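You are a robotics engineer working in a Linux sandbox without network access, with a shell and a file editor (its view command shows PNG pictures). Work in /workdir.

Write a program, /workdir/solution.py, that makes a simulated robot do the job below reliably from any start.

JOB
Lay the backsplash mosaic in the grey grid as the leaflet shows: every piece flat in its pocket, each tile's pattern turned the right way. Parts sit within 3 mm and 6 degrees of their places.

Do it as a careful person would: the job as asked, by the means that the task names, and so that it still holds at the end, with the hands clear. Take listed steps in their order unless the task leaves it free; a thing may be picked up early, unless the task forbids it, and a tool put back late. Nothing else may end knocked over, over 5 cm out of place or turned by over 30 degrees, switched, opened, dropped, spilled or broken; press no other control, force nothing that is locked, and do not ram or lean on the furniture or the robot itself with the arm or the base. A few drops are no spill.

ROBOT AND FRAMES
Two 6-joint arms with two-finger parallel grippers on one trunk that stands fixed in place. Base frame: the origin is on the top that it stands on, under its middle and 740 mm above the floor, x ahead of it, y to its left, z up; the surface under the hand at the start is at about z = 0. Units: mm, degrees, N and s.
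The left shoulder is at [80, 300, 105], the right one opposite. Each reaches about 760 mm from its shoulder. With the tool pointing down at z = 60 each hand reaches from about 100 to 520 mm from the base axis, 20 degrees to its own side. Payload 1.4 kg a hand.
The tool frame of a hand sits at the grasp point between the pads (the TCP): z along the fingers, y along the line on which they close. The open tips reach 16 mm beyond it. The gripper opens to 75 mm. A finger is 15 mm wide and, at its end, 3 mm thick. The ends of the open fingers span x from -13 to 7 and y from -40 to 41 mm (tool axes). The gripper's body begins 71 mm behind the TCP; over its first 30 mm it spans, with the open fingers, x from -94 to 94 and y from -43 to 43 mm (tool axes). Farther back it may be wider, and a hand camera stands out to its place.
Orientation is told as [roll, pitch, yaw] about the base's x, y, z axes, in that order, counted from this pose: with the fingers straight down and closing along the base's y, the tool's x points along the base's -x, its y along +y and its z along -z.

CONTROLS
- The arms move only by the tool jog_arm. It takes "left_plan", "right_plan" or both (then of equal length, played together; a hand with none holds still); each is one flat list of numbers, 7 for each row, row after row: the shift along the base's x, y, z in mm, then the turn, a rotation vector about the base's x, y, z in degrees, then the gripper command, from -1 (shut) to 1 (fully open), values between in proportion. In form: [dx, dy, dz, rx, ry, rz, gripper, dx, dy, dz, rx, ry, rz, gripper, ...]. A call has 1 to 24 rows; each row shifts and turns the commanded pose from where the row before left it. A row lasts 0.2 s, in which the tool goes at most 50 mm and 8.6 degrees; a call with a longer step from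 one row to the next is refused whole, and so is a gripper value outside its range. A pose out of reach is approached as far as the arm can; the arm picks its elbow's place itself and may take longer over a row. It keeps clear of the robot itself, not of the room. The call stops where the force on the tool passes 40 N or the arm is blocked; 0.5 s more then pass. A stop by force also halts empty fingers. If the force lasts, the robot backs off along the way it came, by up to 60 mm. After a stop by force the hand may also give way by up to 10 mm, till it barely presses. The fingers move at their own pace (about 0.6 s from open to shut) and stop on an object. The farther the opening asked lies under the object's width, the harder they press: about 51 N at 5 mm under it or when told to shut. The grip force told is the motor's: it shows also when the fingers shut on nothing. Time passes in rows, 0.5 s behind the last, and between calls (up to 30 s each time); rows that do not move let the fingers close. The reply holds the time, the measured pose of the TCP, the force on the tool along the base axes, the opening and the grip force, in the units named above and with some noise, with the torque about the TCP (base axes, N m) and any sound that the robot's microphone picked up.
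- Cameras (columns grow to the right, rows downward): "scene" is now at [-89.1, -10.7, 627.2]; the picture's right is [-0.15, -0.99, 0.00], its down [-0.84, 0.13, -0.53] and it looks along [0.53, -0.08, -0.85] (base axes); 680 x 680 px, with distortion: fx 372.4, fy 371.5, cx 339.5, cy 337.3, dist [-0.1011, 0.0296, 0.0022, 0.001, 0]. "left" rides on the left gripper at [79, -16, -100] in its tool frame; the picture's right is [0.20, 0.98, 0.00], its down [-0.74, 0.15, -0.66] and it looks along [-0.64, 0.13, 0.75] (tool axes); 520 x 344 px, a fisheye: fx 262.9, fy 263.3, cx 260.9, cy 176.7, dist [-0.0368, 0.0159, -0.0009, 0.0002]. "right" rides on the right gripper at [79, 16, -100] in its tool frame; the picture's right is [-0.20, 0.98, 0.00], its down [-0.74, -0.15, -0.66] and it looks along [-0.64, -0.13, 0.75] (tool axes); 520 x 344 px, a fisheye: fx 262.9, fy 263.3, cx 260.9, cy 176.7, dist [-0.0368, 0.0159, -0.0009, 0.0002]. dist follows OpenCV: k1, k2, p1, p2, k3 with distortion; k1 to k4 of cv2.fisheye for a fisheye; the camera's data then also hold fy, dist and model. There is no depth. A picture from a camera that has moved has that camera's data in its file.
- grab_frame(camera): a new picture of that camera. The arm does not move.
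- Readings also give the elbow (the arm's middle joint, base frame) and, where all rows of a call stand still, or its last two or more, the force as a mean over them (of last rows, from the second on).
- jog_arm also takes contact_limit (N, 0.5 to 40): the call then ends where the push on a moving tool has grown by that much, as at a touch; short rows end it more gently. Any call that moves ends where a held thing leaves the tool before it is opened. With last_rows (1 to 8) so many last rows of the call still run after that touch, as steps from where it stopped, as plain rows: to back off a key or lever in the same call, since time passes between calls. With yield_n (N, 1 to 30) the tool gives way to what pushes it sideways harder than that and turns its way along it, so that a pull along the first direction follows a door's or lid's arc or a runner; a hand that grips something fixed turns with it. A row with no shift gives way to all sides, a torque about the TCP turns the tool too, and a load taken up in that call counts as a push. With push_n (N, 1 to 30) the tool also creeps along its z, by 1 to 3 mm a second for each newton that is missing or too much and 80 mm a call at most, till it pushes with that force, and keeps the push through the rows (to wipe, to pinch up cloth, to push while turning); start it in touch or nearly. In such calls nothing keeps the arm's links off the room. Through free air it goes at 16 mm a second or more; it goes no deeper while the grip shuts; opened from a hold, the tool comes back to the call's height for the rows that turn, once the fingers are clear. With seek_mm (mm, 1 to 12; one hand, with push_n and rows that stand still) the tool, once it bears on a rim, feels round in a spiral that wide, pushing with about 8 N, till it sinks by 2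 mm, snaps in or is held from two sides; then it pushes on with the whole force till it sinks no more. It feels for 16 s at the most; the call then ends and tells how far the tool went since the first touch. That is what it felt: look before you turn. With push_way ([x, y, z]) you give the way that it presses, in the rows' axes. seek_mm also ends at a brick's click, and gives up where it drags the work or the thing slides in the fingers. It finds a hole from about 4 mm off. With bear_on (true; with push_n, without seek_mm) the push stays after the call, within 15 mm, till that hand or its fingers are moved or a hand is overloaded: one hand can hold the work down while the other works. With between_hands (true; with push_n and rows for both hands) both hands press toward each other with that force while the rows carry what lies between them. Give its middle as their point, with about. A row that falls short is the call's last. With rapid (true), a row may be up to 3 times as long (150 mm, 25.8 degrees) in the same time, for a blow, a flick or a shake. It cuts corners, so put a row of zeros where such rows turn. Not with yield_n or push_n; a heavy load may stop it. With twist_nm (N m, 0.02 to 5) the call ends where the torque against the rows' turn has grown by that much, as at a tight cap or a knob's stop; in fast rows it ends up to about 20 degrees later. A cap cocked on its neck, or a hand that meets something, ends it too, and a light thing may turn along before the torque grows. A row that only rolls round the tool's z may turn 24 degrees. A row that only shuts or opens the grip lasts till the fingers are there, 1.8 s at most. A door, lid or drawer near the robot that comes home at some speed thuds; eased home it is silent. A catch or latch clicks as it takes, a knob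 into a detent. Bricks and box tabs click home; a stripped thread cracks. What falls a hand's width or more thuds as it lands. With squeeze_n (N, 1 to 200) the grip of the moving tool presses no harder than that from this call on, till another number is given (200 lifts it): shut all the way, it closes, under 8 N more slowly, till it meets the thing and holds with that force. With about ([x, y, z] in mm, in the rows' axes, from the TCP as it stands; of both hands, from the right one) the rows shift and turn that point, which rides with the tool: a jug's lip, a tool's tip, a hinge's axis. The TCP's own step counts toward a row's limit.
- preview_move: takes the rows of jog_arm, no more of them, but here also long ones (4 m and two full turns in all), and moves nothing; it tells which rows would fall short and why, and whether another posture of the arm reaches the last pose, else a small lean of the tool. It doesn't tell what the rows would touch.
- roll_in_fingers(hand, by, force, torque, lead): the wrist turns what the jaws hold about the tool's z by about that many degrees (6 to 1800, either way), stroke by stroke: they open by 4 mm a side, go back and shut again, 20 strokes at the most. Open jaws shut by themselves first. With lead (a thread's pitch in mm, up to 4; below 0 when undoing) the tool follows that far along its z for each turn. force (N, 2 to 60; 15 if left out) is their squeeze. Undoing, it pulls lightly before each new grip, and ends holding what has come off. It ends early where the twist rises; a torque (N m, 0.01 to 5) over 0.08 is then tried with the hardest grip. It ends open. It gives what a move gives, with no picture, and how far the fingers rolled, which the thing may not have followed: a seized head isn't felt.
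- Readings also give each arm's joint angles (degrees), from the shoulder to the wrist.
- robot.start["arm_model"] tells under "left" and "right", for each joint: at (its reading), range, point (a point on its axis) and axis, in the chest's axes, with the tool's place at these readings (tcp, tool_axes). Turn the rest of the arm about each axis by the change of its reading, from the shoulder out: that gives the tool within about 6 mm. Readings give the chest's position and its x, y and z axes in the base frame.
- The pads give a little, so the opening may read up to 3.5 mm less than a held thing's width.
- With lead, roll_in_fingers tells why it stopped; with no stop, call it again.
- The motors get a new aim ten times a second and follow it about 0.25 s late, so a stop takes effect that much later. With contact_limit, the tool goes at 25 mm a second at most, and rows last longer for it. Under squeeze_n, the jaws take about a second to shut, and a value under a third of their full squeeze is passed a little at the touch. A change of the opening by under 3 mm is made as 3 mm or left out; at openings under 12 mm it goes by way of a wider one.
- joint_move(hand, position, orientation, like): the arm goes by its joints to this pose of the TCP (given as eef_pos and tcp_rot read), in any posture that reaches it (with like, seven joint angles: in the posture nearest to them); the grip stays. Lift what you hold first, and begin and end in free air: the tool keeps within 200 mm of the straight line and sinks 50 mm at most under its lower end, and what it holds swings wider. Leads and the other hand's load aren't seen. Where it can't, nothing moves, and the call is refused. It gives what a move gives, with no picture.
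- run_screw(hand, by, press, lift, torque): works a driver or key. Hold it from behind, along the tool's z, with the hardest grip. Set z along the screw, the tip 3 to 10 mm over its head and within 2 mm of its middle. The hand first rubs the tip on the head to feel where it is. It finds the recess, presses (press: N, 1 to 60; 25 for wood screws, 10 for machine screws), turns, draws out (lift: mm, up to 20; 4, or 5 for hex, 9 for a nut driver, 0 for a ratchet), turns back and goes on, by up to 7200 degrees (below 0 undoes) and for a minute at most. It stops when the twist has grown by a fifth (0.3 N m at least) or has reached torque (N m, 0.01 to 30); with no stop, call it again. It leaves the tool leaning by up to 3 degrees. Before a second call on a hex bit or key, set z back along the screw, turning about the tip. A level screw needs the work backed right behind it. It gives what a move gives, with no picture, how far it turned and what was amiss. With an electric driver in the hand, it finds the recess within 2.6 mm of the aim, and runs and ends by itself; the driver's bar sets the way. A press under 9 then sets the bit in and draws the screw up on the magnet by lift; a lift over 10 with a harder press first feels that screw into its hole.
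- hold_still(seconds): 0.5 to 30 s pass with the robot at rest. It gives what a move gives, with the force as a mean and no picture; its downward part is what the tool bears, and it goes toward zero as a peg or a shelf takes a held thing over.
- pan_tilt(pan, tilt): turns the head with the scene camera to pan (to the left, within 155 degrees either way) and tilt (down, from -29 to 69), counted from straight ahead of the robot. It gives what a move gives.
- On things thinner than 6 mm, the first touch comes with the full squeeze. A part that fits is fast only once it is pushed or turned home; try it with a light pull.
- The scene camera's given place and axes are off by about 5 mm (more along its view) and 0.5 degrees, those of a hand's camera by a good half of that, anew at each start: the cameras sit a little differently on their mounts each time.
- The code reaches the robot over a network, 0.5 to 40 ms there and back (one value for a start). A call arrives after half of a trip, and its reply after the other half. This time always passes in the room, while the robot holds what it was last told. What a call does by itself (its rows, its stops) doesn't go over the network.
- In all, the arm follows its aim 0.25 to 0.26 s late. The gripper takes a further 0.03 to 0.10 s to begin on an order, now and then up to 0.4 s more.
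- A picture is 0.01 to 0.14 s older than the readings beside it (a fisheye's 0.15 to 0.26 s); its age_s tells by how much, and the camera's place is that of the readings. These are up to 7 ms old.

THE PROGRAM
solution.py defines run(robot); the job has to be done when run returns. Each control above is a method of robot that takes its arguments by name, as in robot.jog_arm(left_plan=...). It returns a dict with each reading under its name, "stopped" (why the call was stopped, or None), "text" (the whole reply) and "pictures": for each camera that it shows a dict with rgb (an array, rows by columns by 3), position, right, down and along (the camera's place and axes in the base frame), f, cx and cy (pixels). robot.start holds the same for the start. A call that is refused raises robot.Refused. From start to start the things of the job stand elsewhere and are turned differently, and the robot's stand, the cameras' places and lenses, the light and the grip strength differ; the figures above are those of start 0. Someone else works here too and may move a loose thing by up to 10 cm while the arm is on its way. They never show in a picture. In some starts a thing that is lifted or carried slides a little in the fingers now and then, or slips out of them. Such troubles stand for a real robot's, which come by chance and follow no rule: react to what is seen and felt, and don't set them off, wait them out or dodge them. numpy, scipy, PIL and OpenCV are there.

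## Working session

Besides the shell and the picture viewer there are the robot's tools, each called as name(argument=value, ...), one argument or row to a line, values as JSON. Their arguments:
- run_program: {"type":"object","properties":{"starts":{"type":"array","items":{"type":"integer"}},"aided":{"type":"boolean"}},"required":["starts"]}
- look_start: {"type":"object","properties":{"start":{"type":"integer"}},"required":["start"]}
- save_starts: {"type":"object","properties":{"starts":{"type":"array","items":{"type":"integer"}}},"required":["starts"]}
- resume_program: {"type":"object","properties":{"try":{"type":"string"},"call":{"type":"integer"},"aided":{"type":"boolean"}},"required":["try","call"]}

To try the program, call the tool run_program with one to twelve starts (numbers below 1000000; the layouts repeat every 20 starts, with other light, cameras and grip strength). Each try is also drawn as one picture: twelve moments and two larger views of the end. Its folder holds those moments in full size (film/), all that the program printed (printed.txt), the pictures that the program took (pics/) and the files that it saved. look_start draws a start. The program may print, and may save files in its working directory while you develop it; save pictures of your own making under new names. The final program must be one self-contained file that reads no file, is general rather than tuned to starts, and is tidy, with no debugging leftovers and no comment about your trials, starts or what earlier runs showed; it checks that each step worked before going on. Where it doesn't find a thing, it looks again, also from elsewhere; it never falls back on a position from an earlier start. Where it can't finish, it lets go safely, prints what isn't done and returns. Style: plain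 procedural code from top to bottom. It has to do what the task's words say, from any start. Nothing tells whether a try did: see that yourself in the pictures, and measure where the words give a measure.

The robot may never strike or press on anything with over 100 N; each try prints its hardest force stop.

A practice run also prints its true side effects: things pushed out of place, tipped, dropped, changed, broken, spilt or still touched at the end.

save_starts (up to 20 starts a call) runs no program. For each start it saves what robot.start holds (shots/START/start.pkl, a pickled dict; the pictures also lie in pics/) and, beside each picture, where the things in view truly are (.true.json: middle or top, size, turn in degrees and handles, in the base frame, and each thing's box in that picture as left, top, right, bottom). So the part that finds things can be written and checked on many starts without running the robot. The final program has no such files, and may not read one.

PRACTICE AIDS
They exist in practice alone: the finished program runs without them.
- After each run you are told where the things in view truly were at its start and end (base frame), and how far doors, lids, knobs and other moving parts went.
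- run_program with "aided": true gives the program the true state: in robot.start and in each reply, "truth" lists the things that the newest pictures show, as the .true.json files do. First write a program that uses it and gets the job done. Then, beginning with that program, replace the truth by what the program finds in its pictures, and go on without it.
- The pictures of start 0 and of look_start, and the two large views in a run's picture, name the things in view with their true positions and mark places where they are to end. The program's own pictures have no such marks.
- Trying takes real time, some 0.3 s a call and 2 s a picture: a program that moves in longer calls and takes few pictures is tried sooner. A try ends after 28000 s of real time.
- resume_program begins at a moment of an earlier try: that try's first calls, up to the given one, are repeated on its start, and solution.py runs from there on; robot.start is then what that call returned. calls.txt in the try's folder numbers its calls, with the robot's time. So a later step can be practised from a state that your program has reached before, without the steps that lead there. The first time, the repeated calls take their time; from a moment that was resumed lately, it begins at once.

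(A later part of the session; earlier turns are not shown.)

View /workdir/pics/a.png

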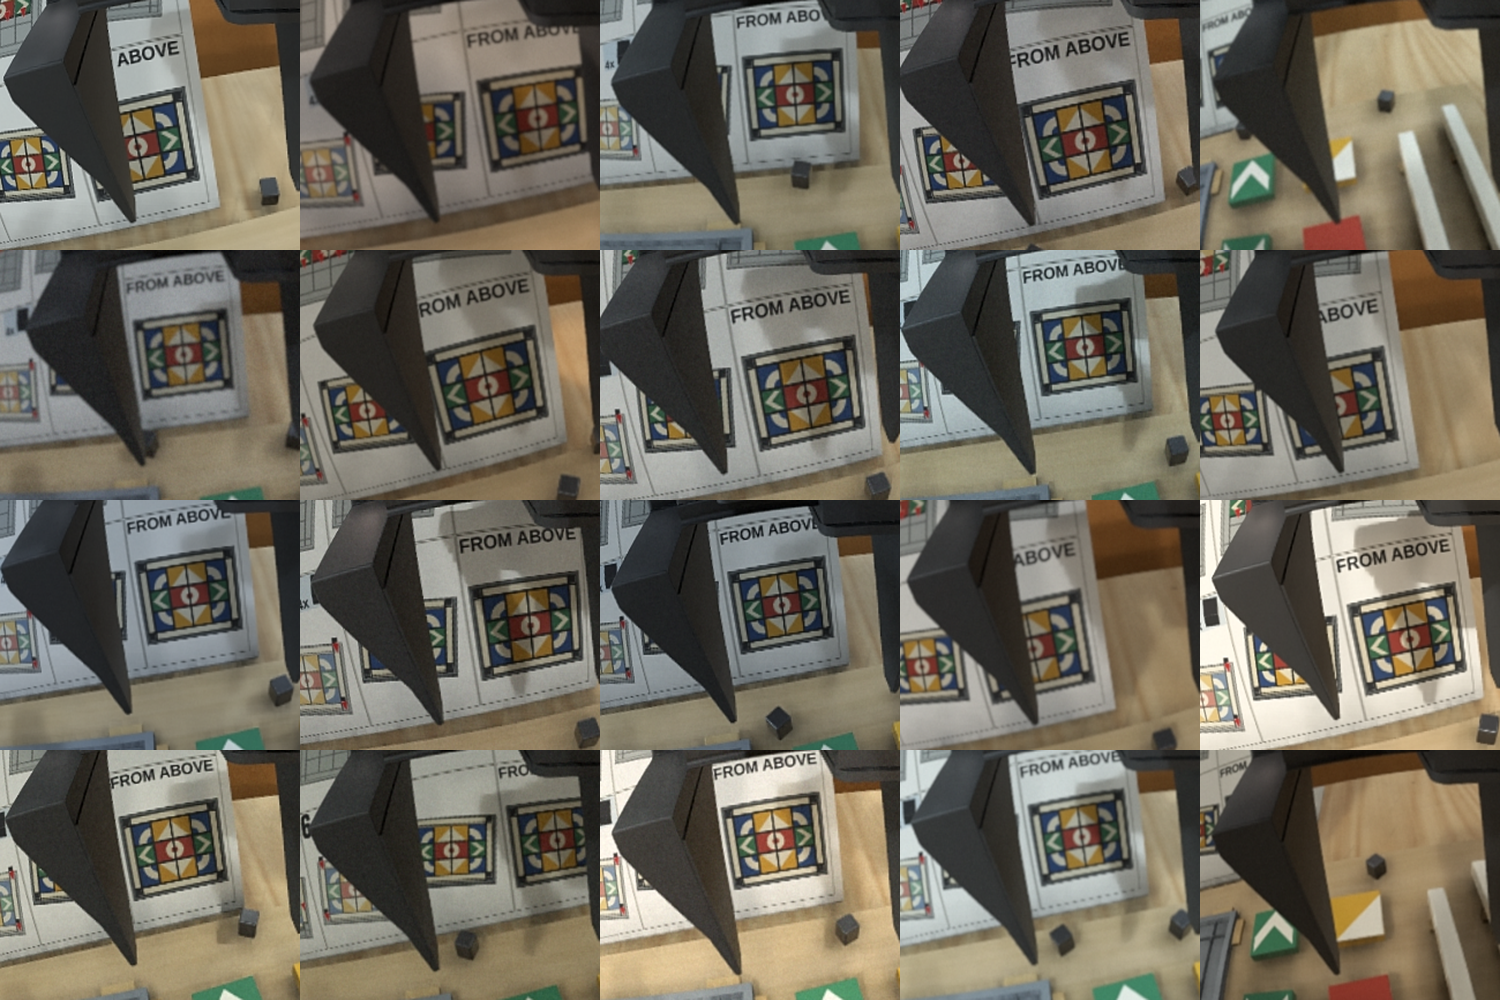

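```bash
cd /workdir && cat > dev/kin.py <<'EOF'
import numpy as np
from scipy.spatial.transform import Rotation as Rot
JOINTS=[0,1,3,4,5,6]
DOWN=np.diag([-1.,1,-1])
def rot(v):
    v=np.asarray(v,float);a=np.linalg.norm(v)
    if a<1e-12: return np.eye(3)
    x,y,z=v/a;K=np.array([[0,-z,y],[z,0,-x],[-y,x,0]])
    return np.eye(3)+np.sin(a)*K+(1-np.cos(a))*K@K
def logr(R): return Rot.from_matrix(R).as_rotvec()
def frame(R,t):
    T=np.eye(4);T[:3,:3]=R;T[:3,3]=t;return T
def tool(p,e=(0,0,0)): return frame(Rot.from_euler('xyz',e,degrees=True).as_matrix()@DOWN,p)
def eul(T): return Rot.from_matrix(T[:3,:3]@DOWN).as_euler('xyz',degrees=True)
def fk(m,q,jac=False):
    R=np.eye(3);t=np.array([0,0,105.]);A=[];P=[]
    for k,j in enumerate(JOINTS):
        a=np.array(m['axis'][j]);a=a/np.linalg.norm(a);p=np.array(m['point'][j])
        A.append(R@a);P.append(R@p+t)
        r=rot(a*np.radians(q[k]-m['at'][j]))
        t=t+R@(p-r@p);R=R@r
    T=frame(R@Rot.from_matrix(np.array(m['tool_axes']).T).as_matrix(),R@np.array(m['tcp'])+t)
    if not jac: return T
    A=np.array(A);P=np.array(P)
    return T,np.vstack([np.radians(np.cross(A,T[:3,3]-P)).T,A.T])
def diff(A,B): return np.r_[A[:3,3]-B[:3,3],np.degrees(logr(A[:3,:3]@B[:3,:3].T))]
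def ik(m,T,q):
    q=np.array(q,float)
    for i in range(30):
        F,Jm=fk(m,q,True);e=diff(T,F)
        d=np.linalg.solve(Jm.T@Jm+1e-4*np.eye(6),Jm.T@e);q+=d*min(1,25/max(np.abs(d).max(),1e-9))
        if np.abs(d).max()<1e-4:break
    return q
def read_pose(r,h): return tool(r[h+'_eef_pos'],r[h+'_tcp_rot'])
def read_q(r,h): return np.array(r[h+'_joint angles'])[JOINTS]
EOF
cat dev/kin.py > solution.py; cat >> solution.py <<'EOF'
import pickle
H=('left','right')
def run(robot):
    M=robot.start['arm_model'];log=[]
    cmd={h:read_pose(robot.start,h) for h in H}
    qc={h:read_q(robot.start,h) for h in H}
    def go(tq,tag,n=None,still=0):
        plan={}
        D={h:diff(fk(M[h],tq[h]),cmd[h]) for h in H}
        if n is None: n=int(max(max(1,np.ceil(np.linalg.norm(D[h][:3])/35),np.ceil(np.linalg.norm(D[h][3:])/8)) for h in H))
        for h in H:
            plan[h+'_plan']=[float(x) for x in list(np.r_[D[h]/n,1])*n+[0,0,0,0,0,0,1]*still]
            cmd[h]=fk(M[h],tq[h]);qc[h]=np.array(tq[h])
        r=robot.jog_arm(**plan)
        log.append((tag,{h:qc[h].copy() for h in H},{k:v for k,v in r.items() if k not in('truth',)}))
    def hold(t):
        r=robot.hold_still(seconds=t)
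        log.append(('hold',{h:qc[h].copy() for h in H},{k:v for k,v in r.items() if k not in('truth',)}))
    hold(0.5)
    for P in ([[300,150,90],[280,-120,90]],[[200,250,80],[380,-350,80]]):
        q0={h:ik(M[h],tool(p),qc[h]) for h,p in zip(H,P)}
        go(q0,'big');hold(0.5);hold(2)
        for d in list(np.arange(0.25,2.6,0.25))+list(np.arange(2.25,-2.6,-0.25))+list(np.arange(-2.25,2.1,0.25)):
            go({h:q0[h]+d for h in H},'step')
        for d in (-3,3,-2,2,-1.5,1.5,-1,1,0):
            go({h:q0[h]+d for h in H},'jump');hold(0.5)
    pickle.dump((M,log),open('log.pkl','wb'))
EOF
```

```text
(no output)
```

run_program(
  starts=[1],
)

```text
start 1: the program ran to its end; ended at 122 s after 139 calls; force stops 0; side effects: none; picture: runs/004_start1/film.png
truly, at the start (base frame, mm): blue tile middle [180.0, 25.0, 24.0], turned -93.0 degrees; yellow tile middle [180.0, -435.0, 24.0], turned -178.0 degrees; yellow tile middle [265.0, 105.0, 24.0], turned -89.0 degrees; blue tile middle [180.0, -355.0, 24.0], turned -92.0 degrees; green tile middle [350.0, -355.0, 24.0], turned -87.0 degrees; red tile middle [265.0, -435.0, 24.0], turned 93.0 degrees; red tile middle [350.0, 105.0, 24.0], turned -2.0 degrees; green tile middle [265.0, -355.0, 24.0], turned 89.0 degrees; blue tile middle [180.0, 105.0, 24.0], turned -177.0 degrees; yellow tile middle [265.0, 25.0, 24.0], turned -1.0 degrees; yellow tile middle [350.0, -435.0, 24.0], turned 179.0 degrees; blue tile middle [350.0, 25.0, 24.0], turned 88.0 degrees; long border strip middle [285.0, 230.0, 27.0], turned 0.0 degrees; short border strip middle [285.0, 180.0, 27.0], turned 0.0 degrees; long border strip middle [285.0, -560.0, 27.0], turned 0.0 degrees; short border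 strip middle [285.0, -510.0, 27.0], turned 0.0 degrees
truly, at the end (base frame, mm): blue tile middle [180.0, 25.0, 24.0], turned -93.0 degrees; yellow tile middle [180.0, -435.0, 24.0], turned -178.0 degrees; yellow tile middle [265.0, 105.0, 24.0], turned -89.0 degrees; blue tile middle [180.0, -355.0, 24.0], turned -92.0 degrees; green tile middle [350.0, -355.0, 24.0], turned -87.0 degrees; red tile middle [265.0, -435.0, 24.0], turned 93.0 degrees; red tile middle [350.0, 105.0, 24.0], turned -2.0 degrees; green tile middle [265.0, -355.0, 24.0], turned 89.0 degrees; blue tile middle [180.0, 105.0, 24.0], turned -177.0 degrees; yellow tile middle [265.0, 25.0, 24.0], turned -1.0 degrees; yellow tile middle [350.0, -435.0, 24.0], turned 179.0 degrees; blue tile middle [350.0, 25.0, 24.0], turned 88.0 degrees; long border strip middle [285.0, 230.0, 27.0], turned 0.0 degrees; short border strip middle [285.0, 180.0, 27.0], turned 0.0 degrees; long border strip middle [285.0, -560.0, 27.0], turned 0.0 degrees; short border strip middle [285.0, -510.0, 27.0], turned 0.0 degrees
```

```bash
cd /workdir && python3 -c "import matplotlib; print(matplotlib.__version__)"; cat > dev/an1.py <<'EOF'
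import sys,pickle;sys.path.insert(0,'dev')
from kin import *
np.set_printoptions(precision=2,suppress=True,linewidth=160)
M,log=pickle.load(open(sys.argv[1],'rb'))
import cv2
S=np.full((1000,1500,3),255,np.uint8)
for hi,h in enumerate(('left','right')):
    Q=np.array([read_q(r,h) for t,q,r in log]);C=np.array([q[h] for t,q,r in log]);tags=[t for t,q,r in log]
    bigs=[i for i,t in enumerate(tags) if t=='big']
    for bi,b in enumerate(bigs):
        print(h,C[b],'err',Q[b]-C[b],Q[b+1]-C[b],Q[b+2]-C[b])
        idx=[i for i in range(b+2,b+51) ]
        for j in range(6):
            ox,oy=j*250+125,(hi*2+bi)*250+125
            for g in range(-2,3):
                cv2.line(S,(ox+g*40,oy-110),(ox+g*40,oy+110),(220,220,220));cv2.line(S,(ox-110,oy+g*40),(ox+110,oy+g*40),(220,220,220))
            pts=np.array([[ox+40*(C[i,j]-C[b,j]),oy-40*(Q[i,j]-C[b,j])] for i in idx]).astype(np.int32)
            cv2.polylines(S,[pts],False,(200,0,0))
            for p in pts: cv2.circle(S,tuple(map(int,p)),2,(0,0,200),-1)
        if hi==1:
          for i in range(b+51,b+69,2): print(tags[i],(C[i]-C[b])[0],Q[i]-C[i],Q[i+1]-C[i])
cv2.imwrite('pics/a.png',S)
EOF
python3 dev/an1.py runs/004_start1/log.pkl
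```

```text
left [ 27.84  11.18 100.26  68.56  90.    27.84] err [-0.14  0.22 -0.16  0.64 -0.5  -1.34] [-0.04  0.22 -0.16  0.54 -0.4  -0.44] [-0.04  0.22 -0.16  0.54 -0.3  -0.44]
left [ 15.2  -17.39 129.5   67.89  90.    15.2 ] err [ 0.3   0.19 -0.3  -0.19  0.4   1.1 ] [ 0.3   0.19 -0.2  -0.09  0.4   0.7 ] [ 0.3   0.19 -0.2  -0.09  0.4   0.7 ]
right [ 34.3   10.83 100.69  68.48  90.    34.3 ] err [-0.3   0.17 -0.09  0.52 -0.6  -1.3 ] [-0.1   0.17  0.01  0.22 -0.2  -0.4 ] [-0.1   0.17  0.01  0.22 -0.2  -0.3 ]
jump -3.0 [ 0.    0.27 -0.19  0.72  0.9   0.6 ] [-0.1   0.27 -0.19  0.62  0.5   0.4 ]
jump 3.0 [-0.1  -0.63  0.11 -0.68 -0.7  -0.8 ] [ 0.   -0.33  0.21 -0.38 -0.4  -0.2 ]
jump -2.0 [0.   0.17 0.21 0.52 0.7  0.4 ] [0.   0.17 0.11 0.42 0.4  0.2 ]
jump 2.0 [ 0.   -0.43 -0.09 -0.58 -0.6  -0.7 ] [ 0.1  -0.33  0.01 -0.28 -0.3  -0.3 ]
jump -1.5 [0.1  0.37 0.11 0.72 0.8  0.7 ] [ 0.   -0.03  0.11  0.22  0.4   0.4 ]
jump 1.5 [-0.1  -0.33  0.01 -0.48 -0.6  -0.7 ] [-0.2  -0.23  0.01 -0.28 -0.4  -0.6 ]
jump -1.0 [0.   0.17 0.11 0.72 0.8  0.7 ] [ 0.   -0.03  0.11  0.42  0.6   0.6 ]
jump 1.0 [-0.1  -0.43  0.01 -0.48 -0.5  -0.7 ] [ 0.   -0.43  0.01 -0.38 -0.3  -0.5 ]
jump 0.0 [ 0.1  -0.03  0.31  0.42  0.6   0.4 ] [ 0.1  -0.03  0.31  0.42  0.6   0.4 ]
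right [-7.82 21.54 89.12 69.34 90.   -7.81] err [-0.08 -0.54  0.58 -0.84  0.7   1.01] [-0.08 -0.54  0.48 -0.44  0.5   0.21] [-0.08 -0.54  0.48 -0.44  0.5   0.21]
jump -3.0 [0.02 0.36 0.18 0.36 0.7  0.61] [0.02 0.26 0.18 0.26 0.4  0.41]
jump 3.0 [-0.08 -0.24 -0.22 -0.54 -0.7  -0.69] [ 0.02 -0.24 -0.12 -0.34 -0.4  -0.39]
jump -2.0 [0.02 0.26 0.18 0.56 1.1  0.81] [0.02 0.16 0.18 0.06 0.4  0.31]
jump 2.0 [-0.08 -0.44  0.08 -0.74 -0.7  -0.89] [ 0.02 -0.34  0.08 -0.54 -0.4  -0.39]
jump -1.5 [-0.08  0.26  0.38  0.26  0.7   0.71] [-0.08  0.26  0.18  0.16  0.3   0.41]
jump 1.5 [-0.08 -0.44  0.28 -0.64 -0.4  -0.49] [-0.08 -0.24  0.18 -0.44 -0.3  -0.49]
jump -1.0 [0.12 0.06 0.48 0.36 0.9  0.71] [0.12 0.06 0.38 0.16 0.6  0.41]
jump 1.0 [-0.18 -0.24 -0.32 -0.34 -0.8  -0.69] [-0.08 -0.24 -0.22 -0.14 -0.4  -0.39]
jump 0.0 [0.02 0.36 0.08 0.46 0.4  0.51] [0.02 0.16 0.08 0.26 0.3  0.41]Traceback (most recent call last):
  File "<string>", line 1, in <module>
    import matplotlib; print(matplotlib.__version__)
    ^^^^^^^^^^^^^^^^^
ModuleNotFoundError: No module named 'matplotlib'
```

View /workdir/pics/a.png

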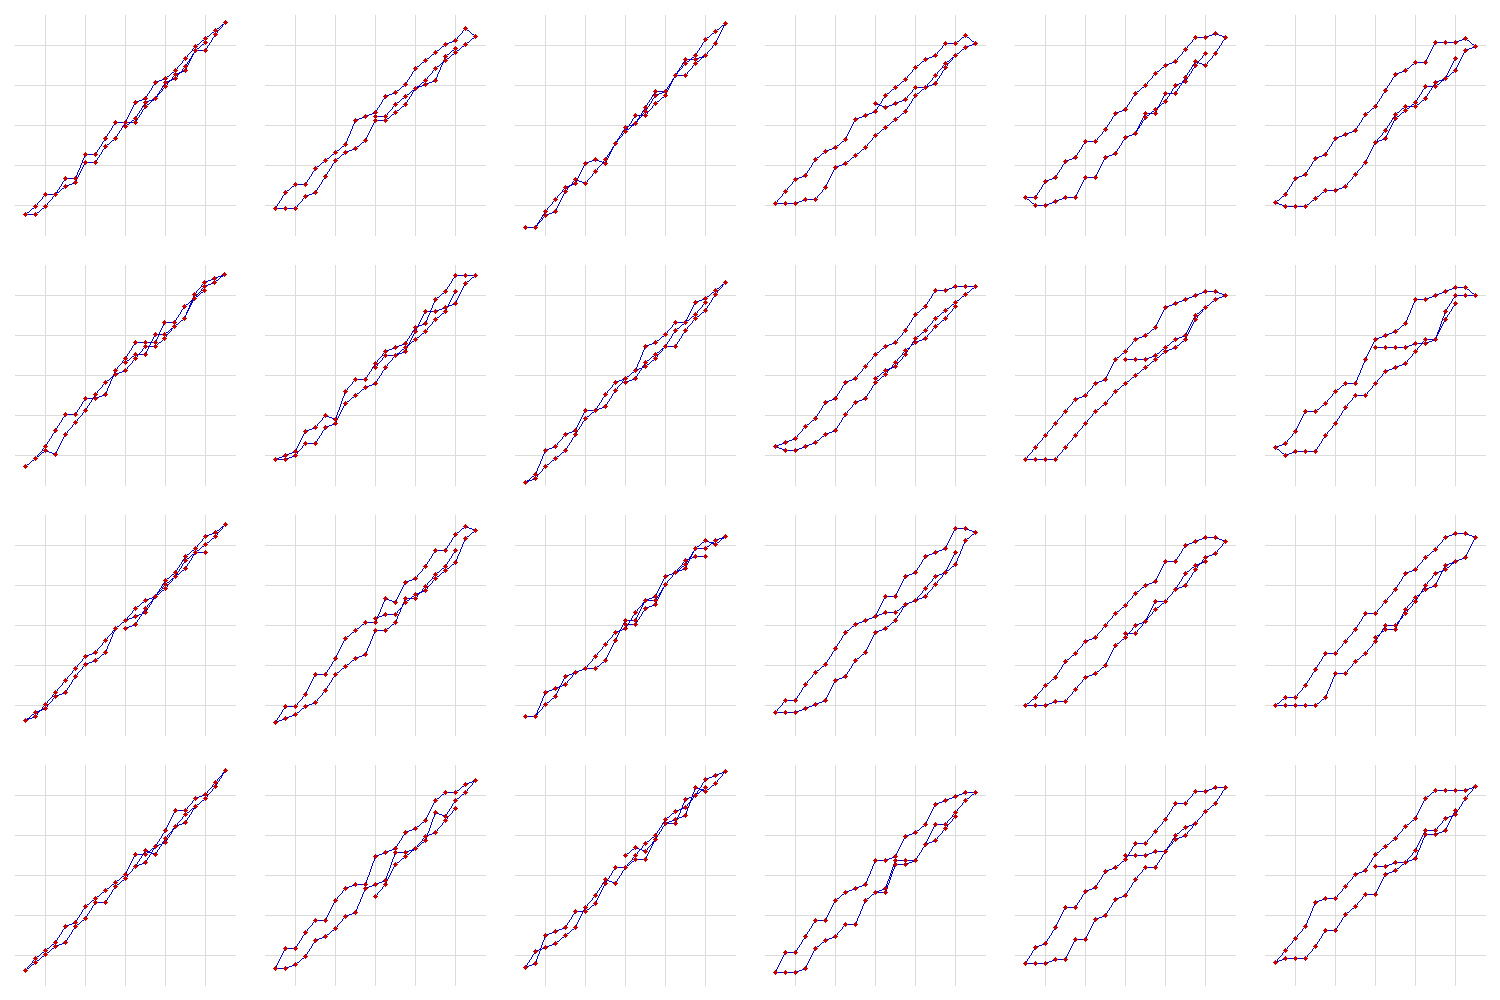

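```bash
cd /workdir && cat > dev/an2.py <<'EOF'
import sys,pickle;sys.path.insert(0,'dev')
from kin import *
np.set_printoptions(precision=1,suppress=True,linewidth=160)
M,log=pickle.load(open(sys.argv[1],'rb'))
h='right'
for t,q,r in log[:70]:
    print(t,r['time_s'],diff(read_pose(r,h),fk(M[h],q[h])),r[h+'_ft_force'])
EOF
python3 dev/an2.py runs/004_start1/log.pkl
```

```text
hold 1.0 [ 0.   0.3 -0.  -0.  -0.  -0. ] [0.6, -0.5, 0.1]
big 3.0 [-1.6 -2.  -0.2  0.2  0.9  1. ] [2.1, 1.5, -0.5]
hold 4.0 [-1.  -0.4 -0.5 -0.1  0.4  0.3] [1.1, 0.1, -0.7]
hold 6.6 [-1.  -0.4 -0.5 -0.1  0.4  0.3] [0.2, 0.4, 0.5]
step 7.3 [0.6 0.5 1.1 0.4 0.1 0.2] [0.4, -0.5, 0.2]
step 8.1 [ 0.9  0.9  1.3  0.7 -0.1  0.4] [0.0, -0.9, 0.6]
step 8.8 [ 1.5  1.2  1.4  0.5 -0.4  0.3] [0.1, -0.8, 0.7]
step 9.8 [ 1.1  1.3  1.1  0.7 -0.4  0.2] [-0.1, -1.5, 0.7]
step 10.5 [ 1.   1.5  1.4  0.8 -0.4  0.2] [0.4, 0.3, 1.3]
step 11.3 [ 1.2  1.8  0.8  0.8 -0.3  0.4] [-0.1, -0.3, 0.2]
step 12.1 [ 0.3  1.7  1.   0.7 -0.3  0.2] [0.4, -0.7, 0.1]
step 12.9 [ 1.   1.5  1.2  0.8 -0.4  0.4] [0.5, 0.6, 1.1]
step 13.6 [ 0.8  1.4  1.   0.6 -0.1  0.4] [-0.6, -0.8, 0.8]
step 14.4 [ 1.   1.9  1.3  0.6 -0.2  0.2] [-1.1, -0.9, -0.2]
step 15.1 [-0.5  0.5 -0.1 -0.1  0.2  0.1] [-1.3, -0.4, -0.4]
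step 15.9 [-1.4 -0.3 -0.7 -0.5  0.3 -0. ] [-0.7, 0.3, -1.2]
step 16.6 [-1.3 -0.8 -1.1 -0.6  0.1 -0.3] [0.4, 0.9, 0.1]
step 17.4 [-0.7 -0.8 -1.2 -0.7  0.1 -0.1] [-0.6, 0.6, -1.1]
step 18.1 [-1.5 -1.7 -1.1 -0.8  0.4 -0.4] [-0.5, 0.0, 0.0]
step 18.9 [-1.4 -2.3 -1.4 -0.8  0.2 -0.3] [-0.4, 1.1, -1.0]
step 19.6 [-0.6 -1.3 -1.  -0.7  0.4 -0.6] [-0.4, -0.2, -1.1]
step 20.4 [-0.7 -1.  -0.8 -0.6  0.1 -0.3] [0.7, 1.4, -1.1]
step 21.1 [-0.5 -1.  -1.  -0.8  0.2 -0.2] [-0.2, 1.0, -0.7]
step 21.9 [-0.6 -1.4 -0.8 -0.6  0.  -0.2] [1.5, 0.5, -0.5]
step 22.6 [-0.4 -1.  -0.9 -0.8  0.2 -0.4] [0.9, -0.5, -1.3]
step 23.4 [-0.1 -0.9 -0.1 -0.7  0.2 -0.3] [1.6, 1.5, -0.2]
step 24.2 [-0.2 -0.9 -0.6 -0.8  0.4 -0.3] [0.0, -0.5, -1.3]
step 24.9 [-1.2 -1.2 -0.9 -0.8  0.2 -0.2] [1.5, 0.3, 0.3]
step 25.7 [-1.  -0.9 -0.6 -0.7  0.1 -0.4] [0.9, 1.0, 0.8]
step 26.4 [-0.7 -1.4 -1.5 -0.8  0.3 -0.4] [-0.9, 0.8, -0.5]
step 27.2 [-0.9 -1.6 -1.4 -0.6  0.2 -0.3] [0.0, 0.9, -0.7]
step 28.0 [-0.8 -1.3 -1.1 -0.5  0.  -0.3] [1.3, 0.9, -0.5]
step 28.8 [-0.3 -1.8 -1.5 -0.7  0.2 -0.5] [-0.8, 0.5, -1.1]
step 29.5 [-1.2 -2.1 -1.7 -0.8  0.3 -0.5] [0.8, 0.0, 0.5]
step 30.3 [-0.  -0.3  0.4 -0.2 -0.2 -0.1] [-0.2, -0.1, 0.2]
step 31.0 [ 0.8  0.1  1.2  0.2 -0.4 -0.1] [0.6, -1.3, 0.6]
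step 31.8 [ 1.2  0.8  1.8  0.5 -0.5  0.2] [-0.1, -0.7, 0.6]
step 32.5 [ 0.6  0.4  0.8  0.7 -0.3  0.4] [-0.6, -1.3, 0.0]
step 33.3 [ 1.5  1.5  1.8  0.8 -0.6  0.5] [0.1, 0.8, 0.4]
step 34.0 [ 1.1  1.5  1.5  0.5 -0.4  0.2] [-0.7, 0.1, 0.5]
step 34.8 [ 1.8  1.5  1.6  0.8 -0.4  0.2] [0.3, -0.3, 1.1]
step 35.5 [ 0.8  1.2  1.6  0.8 -0.3  0.2] [0.5, 0.3, -0.2]
step 36.3 [ 0.1  1.8  1.7  0.6 -0.5  0.6] [-0.3, -0.6, 0.0]
step 37.0 [ 0.6  1.3  1.   0.4 -0.2  0.4] [-0.3, -0.3, 0.2]
step 37.8 [ 0.5  1.1  1.4  0.5 -0.4  0.3] [0.5, 0.1, 0.3]
step 38.5 [ 1.   0.8  1.3  0.8 -0.3  0.3] [0.0, 0.1, 0.0]
step 39.3 [ 0.9  1.1  0.8  0.5 -0.1  0.4] [-0.9, -1.9, -0.4]
step 40.1 [ 1.1  1.7  1.2  0.8 -0.4  0.4] [-0.2, -1.7, 1.4]
step 41.0 [ 0.7  1.4  1.   0.6 -0.3  0.2] [-0.9, -1.0, -0.5]
step 42.0 [-0.3  1.1  0.6  0.3 -0.2  0.3] [-1.6, -0.7, -1.1]
step 42.8 [ 1.3  2.   1.2  0.7 -0.5  0.4] [0.0, -0.5, -0.1]
step 43.5 [ 1.4  1.4  1.7  0.7 -0.3  0.2] [-0.2, -1.2, 1.1]
jump 44.6 [-0.5 -2.8 -1.2 -1.1  0.3 -0.7] [0.2, -0.6, -0.4]
hold 45.6 [-0.4 -1.9 -1.  -0.7  0.4 -0.5] [0.5, -0.4, -0.8]
jump 46.8 [ 0.9  1.9  1.4  1.2 -0.4  0.6] [-0.7, -0.2, 0.8]
hold 47.8 [-0.1  1.4  0.7  0.6 -0.1  0.2] [-0.5, -1.0, -0.3]
jump 48.9 [-1.2 -2.7 -1.8 -1.   0.4 -0.4] [0.2, 0.6, -0.5]
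hold 49.9 [-1.4 -2.2 -1.6 -0.7  0.4 -0.2] [-0.9, 0.5, -1.2]
jump 50.8 [ 1.   3.   1.7  1.2 -0.4  0.7] [0.9, -0.4, 0.9]
hold 51.9 [ 0.1  1.5  0.9  0.6 -0.3  0.3] [0.6, -0.5, 0.6]
jump 52.8 [-1.8 -2.8 -2.2 -1.2  0.6 -0.7] [0.1, 0.4, -1.1]
hold 53.9 [-0.5 -1.2 -0.4 -0.5  0.1 -0.4] [1.7, 0.7, 0.2]
jump 54.8 [ 1.2  1.7  1.1  1.1 -0.3  0.6] [-1.0, 0.5, -0.6]
hold 55.9 [ 0.6  0.7  0.9  0.6 -0.1  0.5] [-0.3, -0.4, 0.5]
jump 56.6 [-1.6 -3.3 -1.3 -1.2  0.4 -0.8] [-0.2, -0.6, -0.2]
hold 57.6 [-0.9 -2.3 -0.5 -0.8  0.2 -0.6] [0.4, 1.3, 0.1]
jump 58.4 [ 1.   1.6  1.7  1.  -0.5  0.6] [0.7, 0.2, 0.6]
hold 59.4 [ 0.8  1.3  1.6  0.7 -0.5  0.4] [0.7, -0.2, 0.9]
jump 60.2 [-1.9 -2.4 -0.8 -0.8  0.2 -0.4] [0.2, 0.4, -0.6]
hold 61.2 [-1.7 -2.3 -0.7 -0.8  0.2 -0.4] [-0.3, 0.4, -1.1]
```

```bash
cd /workdir && cat dev/kin.py > solution.py; cat >> solution.py <<'EOF'
import pickle
H=('left','right')
def lean_tool(p,yaw,lean,roll=0):
    return frame(Rot.from_euler('ZYX',[yaw,lean,roll],degrees=True).as_matrix()@DOWN,p)
def run(robot):
    M=robot.start['arm_model'];log=[]
    rng=np.random.default_rng(1)
    cmd={h:read_pose(robot.start,h) for h in H}
    qc={h:read_q(robot.start,h) for h in H}
    def ok(h,T):
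        q=ik(M[h],T,qc[h]);r=np.array(M[h]['range'])[JOINTS]
        return np.abs(diff(T,fk(M[h],q))).max()<0.1 and (q>r[:,0]+5).all() and (q<r[:,1]-4).all() and q[2]>30
    def go(h,T,g=1):
        q=ik(M[h],T,qc[h]);n=int(max(1,np.ceil(np.abs(q-qc[h]).max()/4.5)))
        rows=[]
        for k in range(1,n+1):
            P=fk(M[h],qc[h]+(q-qc[h])*k/n);rows.append(list(np.r_[diff(P,cmd[h]),g]));cmd[h]=P
        rows+=[[0,0,0,0,0,0,g]]*3;qc[h]=q
        for k in range(0,len(rows),24):
            r=robot.jog_arm(**{h+'_plan':[float(x) for row in rows[k:k+24] for x in row]})
            if r['stopped']: print(r['stopped'])
        return r
    def pic(c,r,tag):
        p=robot.grab_frame(camera=c);log.append((tag,c,{k:v for k,v in r.items() if k!='truth'},p['pictures'][c]))
    ty=[t['centre'][1] for t in robot.start['truth'] if 'long' in t['name']] if isinstance(robot.start['truth'],list) else [t['centre'][1] for t in robot.start['truth']['things'] if 'long' in t['name']]
    cy=np.mean(ty)
    for h,s in (('right',-1),('left',1)):
        k=0
        while k<30:
            p=[265+rng.uniform(-90,90),cy+rng.uniform(-110,110),rng.uniform(72,110)]
            T=lean_tool(p,rng.choice([0,0,-s*90,-s*45,s*45])+rng.uniform(-8,8),rng.uniform(-20,5),rng.uniform(-6,6))
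            if not ok(h,T):continue
            r=go(h,T);pic(h,r,'tray');k+=1
        r=go(h,lean_tool([330,cy+s*60,90],0,-10))
        for g in (0.6,0.3,-0.2,-0.6,-1,1):
            r=go(h,cmd[h],g);pic(h,r,'grip')
        for x in (180,265,350):
          for dy in (190,270):
            r=go(h,lean_tool([x,cy+s*dy,80],0,-5));pic(h,r,'tile')
        r=go(h,lean_tool([250,s*420,130],s*30,-10))
    pic('scene',r,'scene')
    go('right',lean_tool([300,-100,110],0,0))
    r=go('left',lean_tool([300,80,80],-90,-30));pic('left',r,'side')
    go('left',lean_tool([300,150,100],-90,-30))
    go('right',lean_tool([300,-100,110],90,0),0.3)
    r=go('left',lean_tool([300,80,80],-90,-30));pic('left',r,'side')
    pickle.dump((M,robot.start['truth'],log),open('log.pkl','wb'))
EOF
```

```text
(no output)
```

run_program(
  starts=[0,9,13],
  aided=true,
)

```text
start 0: the program ran to its end; ended at 285 s after 187 calls; force stops 0; side effects: none; picture: runs/005_start0/film.png
truly, at the start (base frame, mm): blue tile middle [180.0, 125.0, 24.0], turned -93.0 degrees; yellow tile middle [180.0, -335.0, 24.0], turned -178.0 degrees; yellow tile middle [265.0, 205.0, 24.0], turned -89.0 degrees; blue tile middle [180.0, -255.0, 24.0], turned -92.0 degrees; green tile middle [350.0, -255.0, 24.0], turned -87.0 degrees; red tile middle [265.0, -335.0, 24.0], turned 93.0 degrees; red tile middle [350.0, 205.0, 24.0], turned -2.0 degrees; green tile middle [265.0, -255.0, 24.0], turned 89.0 degrees; blue tile middle [180.0, 205.0, 24.0], turned -177.0 degrees; yellow tile middle [265.0, 125.0, 24.0], turned -1.0 degrees; yellow tile middle [350.0, -335.0, 24.0], turned 179.0 degrees; blue tile middle [350.0, 125.0, 24.0], turned 88.0 degrees; long border strip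 middle [285.0, 330.0, 27.0], turned 0.0 degrees; short border strip middle [285.0, 280.0, 27.0], turned 0.0 degrees; long border strip middle [285.0, -460.0, 27.0], turned 0.0 degrees; short border strip middle [285.0, -410.0, 27.0], turned 0.0 degrees
truly, at the end (base frame, mm): blue tile middle [180.0, 125.0, 24.0], turned -93.0 degrees; yellow tile middle [180.0, -335.0, 24.0], turned -178.0 degrees; yellow tile middle [265.0, 205.0, 24.0], turned -89.0 degrees; blue tile middle [180.0, -255.0, 24.0], turned -92.0 degrees; green tile middle [350.0, -255.0, 24.0], turned -87.0 degrees; red tile middle [265.0, -335.0, 24.0], turned 93.0 degrees; red tile middle [350.0, 205.0, 24.0], turned -2.0 degrees; green tile middle [265.0, -255.0, 24.0], turned 89.0 degrees; blue tile middle [180.0, 205.0, 24.0], turned -177.0 degrees; yellow tile middle [265.0, 125.0, 24.0], turned -1.0 degrees; yellow tile middle [350.0, -335.0, 24.0], turned 179.0 degrees; blue tile middle [350.0, 125.0, 24.0], turned 88.0 degrees; long border strip middle [285.0, 330.0, 27.0], turned 0.0 degrees; short border strip middle [285.0, 280.0, 27.0], turned 0.0 degrees; long border strip middle [285.0, -460.0, 27.0], turned 0.0 degrees; short border strip middle [285.0, -410.0, 27.0], turned 0.0 degrees

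start 9: the program ran to its end; ended at 283 s after 187 calls; force stops 0; side effects: none; picture: runs/005_start9/film.png
truly, at the start (base frame, mm): blue tile middle [180.0, 125.0, 24.0], turned -93.0 degrees; yellow tile middle [180.0, -335.0, 24.0], turned -178.0 degrees; yellow tile middle [265.0, 205.0, 24.0], turned -89.0 degrees; blue tile middle [180.0, -255.0, 24.0], turned -92.0 degrees; green tile middle [350.0, -255.0, 24.0], turned -87.0 degrees; red tile middle [265.0, -335.0, 24.0], turned 93.0 degrees; red tile middle [350.0, 205.0, 24.0], turned -2.0 degrees; green tile middle [265.0, -255.0, 24.0], turned 89.0 degrees; blue tile middle [180.0, 205.0, 24.0], turned -177.0 degrees; yellow tile middle [265.0, 125.0, 24.0], turned -1.0 degrees; yellow tile middle [350.0, -335.0, 24.0], turned 179.0 degrees; blue tile middle [350.0, 125.0, 24.0], turned 88.0 degrees; long border strip middle [285.0, 330.0, 27.0], turned 0.0 degrees; short border strip middle [285.0, 280.0, 27.0], turned 0.0 degrees; long border strip middle [285.0, -460.0, 27.0], turned 0.0 degrees; short border strip middle [285.0, -410.0, 27.0], turned 0.0 degrees
truly, at the end (base frame, mm): blue tile middle [180.0, 125.0, 24.0], turned -93.0 degrees; yellow tile middle [180.0, -335.0, 24.0], turned -178.0 degrees; yellow tile middle [265.0, 205.0, 24.0], turned -89.0 degrees; blue tile middle [180.0, -255.0, 24.0], turned -92.0 degrees; green tile middle [350.0, -255.0, 24.0], turned -87.0 degrees; red tile middle [265.0, -335.0, 24.0], turned 93.0 degrees; red tile middle [350.0, 205.0, 24.0], turned -2.0 degrees; green tile middle [265.0, -255.0, 24.0], turned 89.0 degrees; blue tile middle [180.0, 205.0, 24.0], turned -177.0 degrees; yellow tile middle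 [265.0, 125.0, 24.0], turned -1.0 degrees; yellow tile middle [350.0, -335.0, 24.0], turned 179.0 degrees; blue tile middle [350.0, 125.0, 24.0], turned 88.0 degrees; long border strip middle [285.0, 330.0, 27.0], turned 0.0 degrees; short border strip middle [285.0, 280.0, 27.0], turned 0.0 degrees; long border strip middle [285.0, -460.0, 27.0], turned 0.0 degrees; short border strip middle [285.0, -410.0, 27.0], turned 0.0 degrees

start 13: the program ran to its end; ended at 284 s after 187 calls; force stops 0; side effects: none; picture: runs/005_start13/film.png
truly, at the start (base frame, mm): blue tile middle [180.0, 125.0, 24.0], turned -93.0 degrees; yellow tile middle [180.0, -335.0, 24.0], turned -178.0 degrees; yellow tile middle [265.0, 205.0, 24.0], turned -89.0 degrees; blue tile middle [180.0, -255.0, 24.0], turned -92.0 degrees; green tile middle [350.0, -255.0, 24.0], turned -87.0 degrees; red tile middle [265.0, -335.0, 24.0], turned 93.0 degrees; red tile middle [350.0, 205.0, 24.0], turned -2.0 degrees; green tile middle [265.0, -255.0, 24.0], turned 89.0 degrees; blue tile middle [180.0, 205.0, 24.0], turned -177.0 degrees; yellow tile middle [265.0, 125.0, 24.0], turned -1.0 degrees; yellow tile middle [350.0, -335.0, 24.0], turned 179.0 degrees; blue tile middle [350.0, 125.0, 24.0], turned 88.0 degrees; long border strip middle [285.0, 330.0, 27.0], turned 0.0 degrees; short border strip middle [285.0, 280.0, 27.0], turned 0.0 degrees; long border strip middle [285.0, -460.0, 27.0], turned 0.0 degrees; short border strip middle [285.0, -410.0, 27.0], turned 0.0 degrees
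truly, at the end (base frame, mm): blue tile middle [180.0, 125.0, 24.0], turned -93.0 degrees; yellow tile middle [180.0, -335.0, 24.0], turned -178.0 degrees; yellow tile middle [265.0, 205.0, 24.0], turned -89.0 degrees; blue tile middle [180.0, -255.0, 24.0], turned -92.0 degrees; green tile middle [350.0, -255.0, 24.0], turned -87.0 degrees; red tile middle [265.0, -335.0, 24.0], turned 93.0 degrees; red tile middle [350.0, 205.0, 24.0], turned -2.0 degrees; green tile middle [265.0, -255.0, 24.0], turned 89.0 degrees; blue tile middle [180.0, 205.0, 24.0], turned -177.0 degrees; yellow tile middle [265.0, 125.0, 24.0], turned -1.0 degrees; yellow tile middle [350.0, -335.0, 24.0], turned 179.0 degrees; blue tile middle [350.0, 125.0, 24.0], turned 88.0 degrees; long border strip middle [285.0, 330.0, 27.0], turned 0.0 degrees; short border strip middle [285.0, 280.0, 27.0], turned 0.0 degrees; long border strip middle [285.0, -460.0, 27.0], turned 0.0 degrees; short border strip middle [285.0, -410.0, 27.0], turned 0.0 degrees
```

```bash
cd /workdir && cat > dev/vis0.py <<'EOF'
import numpy as np, cv2, pickle
from kin import *
def cam_pose(p):
    return frame(Rot.from_matrix(np.array([p['right'],p['down'],p['along']]).T).as_matrix(),p['position'])
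def inv(T): return frame(T[:3,:3].T,-T[:3,:3].T@T[:3,3])
def app(T,P): return np.asarray(P,float)@T[:3,:3].T+T[:3,3]
def project(p,X):
    x,y,z=X[...,0],X[...,1],X[...,2];k=p['dist']
    if p['model']=='fisheye':
        r=np.hypot(x,y)+1e-9;t=np.arctan2(r,z);t2=t*t
        s=t*(1+t2*(k[0]+t2*(k[1]+t2*(k[2]+t2*k[3]))))/r
        u,v=x*s,y*s
    else:
        z=np.maximum(z,1e-3);x=x/z;y=y/z;r2=x*x+y*y;s=1+r2*(k[0]+r2*(k[1]+r2*k[4]))
        u=x*s+2*k[2]*x*y+k[3]*(r2+2*x*x);v=y*s+k[2]*(r2+2*y*y)+2*k[3]*x*y
    return np.stack([p['f']*u+p['cx'],p['fy']*v+p['cy']],-1)
def ray(p,uv):
    uv=np.atleast_2d(np.array(uv,float));K=np.array([[p['f'],0,p['cx']],[0,p['fy'],p['cy']],[0,0,1]])
    if p['model']=='fisheye': n=cv2.fisheye.undistortPoints(uv[None],K,np.array(p['dist']))[0]
    else: n=cv2.undistortPoints(uv[None],K,np.array(p['dist']))[:,0]
    d=np.c_[n,np.ones(len(n))];return d/np.linalg.norm(d,axis=1)[:,None]
def rectify(p,C,z,x0,x1,y0,y1,res):
    X,Y=np.meshgrid(np.arange(x1,x0,-res),np.arange(y1,y0,-res),indexing='ij')
    uv=project(p,app(inv(C),np.stack([X,Y,np.full_like(X,z)],-1))).astype(np.float32)
    return cv2.remap(p['rgb'],uv[...,0],uv[...,1],cv2.INTER_CUBIC)
EOF
cat > dev/an3.py <<'EOF'
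import sys;sys.path.insert(0,'dev')
from vis0 import *
np.set_printoptions(precision=2,suppress=True,linewidth=160)
from PIL import Image
for s in (0,9,13):
    M,truth,log=pickle.load(open(f'runs/005_start{s}/log.pkl','rb'))
    for h in('left','right'):
        L=[inv(read_pose(r,h))@cam_pose(p) for t,c,r,p in log if c==h]
        p=[p for t,c,r,p in log if c==h][0]
        print(s,h,np.mean([l[:3,3] for l in L],0),np.std([l[:3,3] for l in L],0),np.mean([np.degrees(logr(l[:3,:3])) for l in L],0),p['f'],p['fy'],p['cx'],p['cy'],p['dist'])
S=Image.new('RGB',(1560,1200))
M,truth,log=pickle.load(open(f'runs/005_start0/log.pkl','rb'))
a,b=[Image.fromarray(p['rgb']).rotate(180) for t,c,r,p in log if t=='side']
S.paste(a.crop((130,0,390,200)).resize((780,600),Image.LANCZOS),(0,0));S.paste(b.crop((130,0,390,200)).resize((780,600),Image.LANCZOS),(780,0))
G=[Image.fromarray(p['rgb']).rotate(180) for t,c,r,p in log if t=='grip' and c=='right']
S.paste(G[1].crop((130,80,390,280)).resize((780,600),Image.LANCZOS),(0,600));S.paste(G[4].crop((130,80,390,280)).resize((780,600),Image.LANCZOS),(780,600))
print([r['right_finger_gap'] for t,c,r,p in log if t=='grip' and c=='right'])
S.save('pics/a.png')
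EOF
python3 dev/an3.py
```

```text
0 left [ 79.5  -15.63 -99.87] [0.41 0.61 0.21] [-34.4  -27.98  74.78] 262.9 263.3 260.9 176.7 [-0.04  0.02 -0.    0.  ]
0 right [ 78.53  16.39 -99.13] [0.21 0.23 0.17] [-29.56 -36.24  96.88] 262.9 263.3 260.9 176.7 [-0.04  0.02 -0.    0.  ]
9 left [ 79.61 -16.11 -99.95] [0.28 0.59 0.15] [-34.36 -27.92  74.67] 262.9 263.3 260.9 176.7 [-0.04  0.02 -0.    0.  ]
9 right [ 78.58  16.43 -99.28] [0.18 0.23 0.16] [-29.51 -36.2   96.8 ] 262.9 263.3 260.9 176.7 [-0.04  0.02 -0.    0.  ]
13 left [ 78.89 -17.32 -99.72] [0.63 0.34 0.2 ] [-34.35 -27.86  74.74] 262.9 263.3 260.9 176.7 [-0.04  0.02 -0.    0.  ]
13 right [ 78.89  16.51 -99.26] [0.2  0.18 0.11] [-29.49 -36.13  96.87] 262.9 263.3 260.9 176.7 [-0.04  0.02 -0.    0.  ]
[60.0, 49.0, 30.0, 15.0, 0.0, 74.9]
```

View /workdir/pics/a.png

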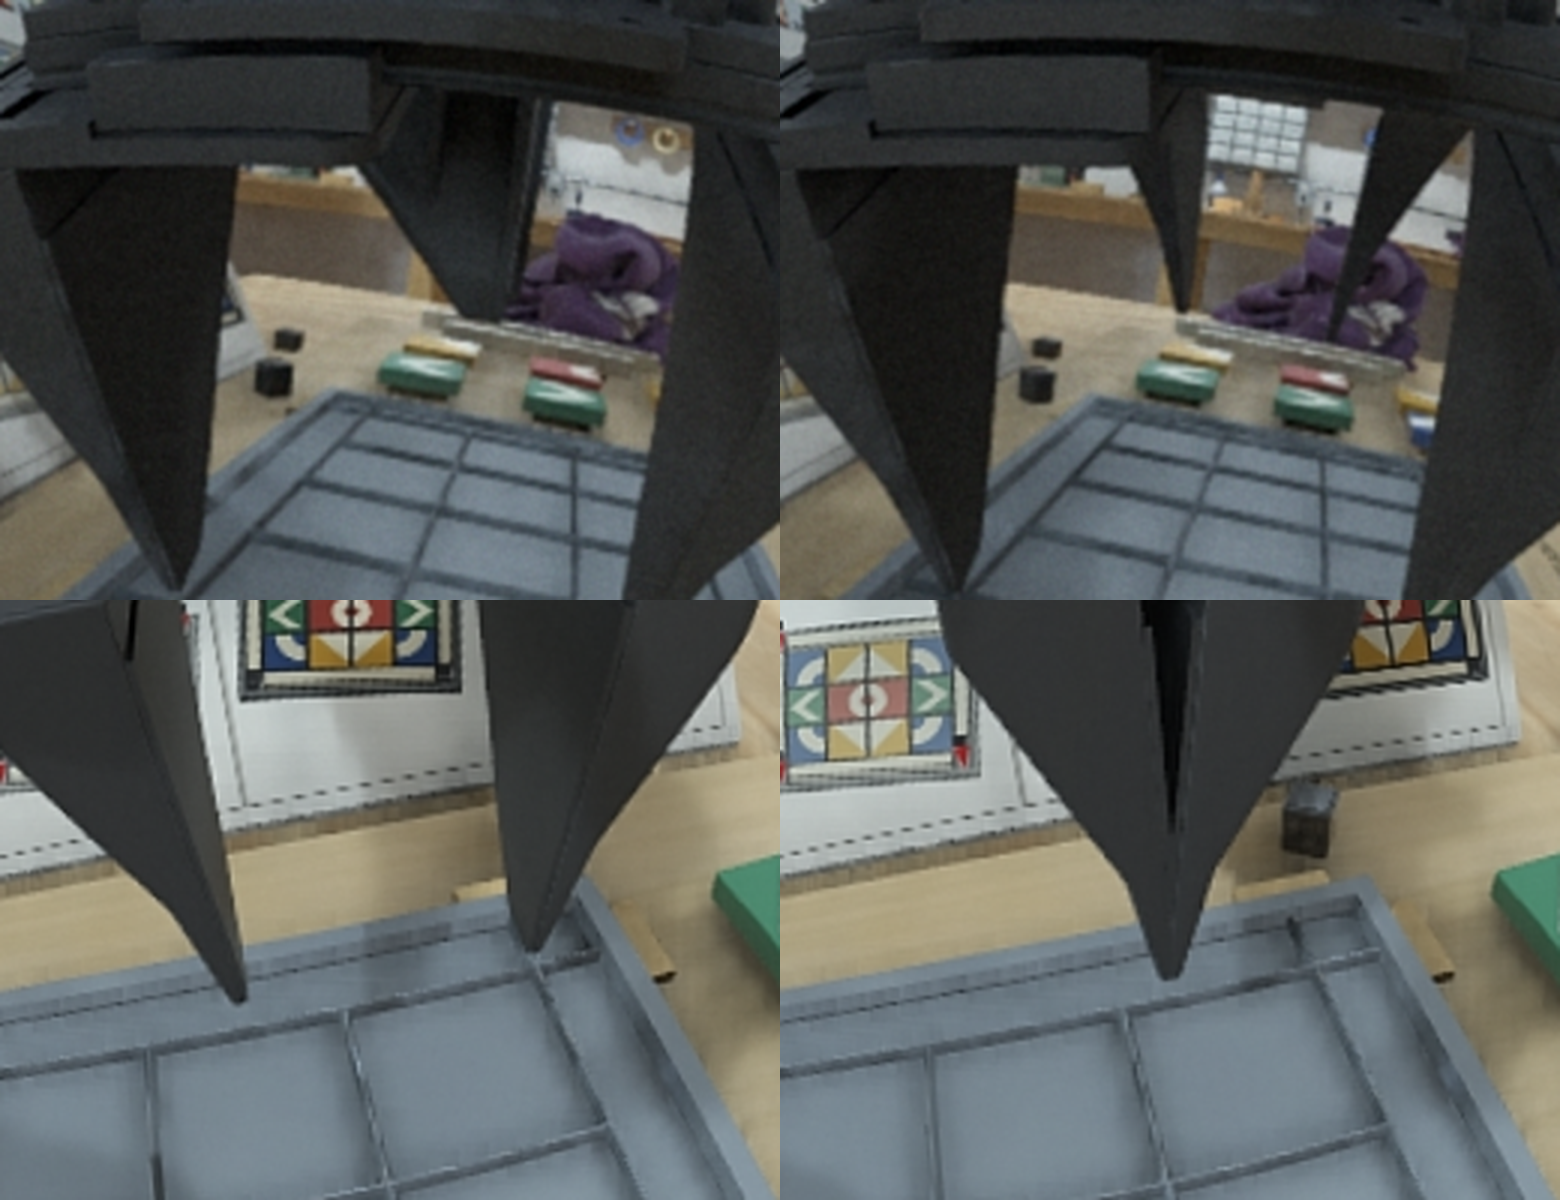

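```bash
cd /workdir && cat > dev/an4.py <<'EOF'
import sys;sys.path.insert(0,'dev')
from vis0 import *
def segs(ax=98,ay=124,w=6,hr=7,hb=3,tb=3):
    S=[]
    def rect(a,b,z): 
        c=[(a,b,z),(a,-b,z),(-a,-b,z),(-a,b,z)]
        for i in range(4):S.append((c[i],c[(i+1)%4]))
    rect(ax,ay,hr);rect(ax+w,ay+w,hr)
    for x in(-78,-26,26,78):
        e=ay if abs(x)>70 else 104;S.append(((x,-e,hb),(x,e,hb)))
    for y in(-104,-52,0,52,104):
        e=ax if abs(y)>100 else 78;S.append(((-e,y,hb),(e,y,hb)))
    return np.array(S,float)
def draw(p,T,S,im,sc,col=(255,0,0)):
    for a,b in S:
        P=a+np.linspace(0,1,20)[:,None]*(b-a)
        uv=(project(p,app(T,P))+0.5)*sc-0.5
        cv2.polylines(im,[np.round(uv*16).astype(np.int32)],False,col,1,cv2.LINE_AA,4)
if __name__=='__main__':
  out=[]
  for s in (0,9,13):
    M,truth,log=pickle.load(open(f'runs/005_start{s}/log.pkl','rb'))
    for k in (0,3,45):
        t,c,r,p=log[k];im=p['rgb'].copy()
        draw(p,inv(cam_pose(p))@frame(np.eye(3),[265,-65,15]),segs(),im,1)
        out.append(im[::-1,::-1])
  cv2.imwrite('pics/a.png',np.vstack([np.hstack(out[i:i+3]) for i in(0,3,6)])[...,::-1])
EOF
python3 dev/an4.py
```

```text
(no output)
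```

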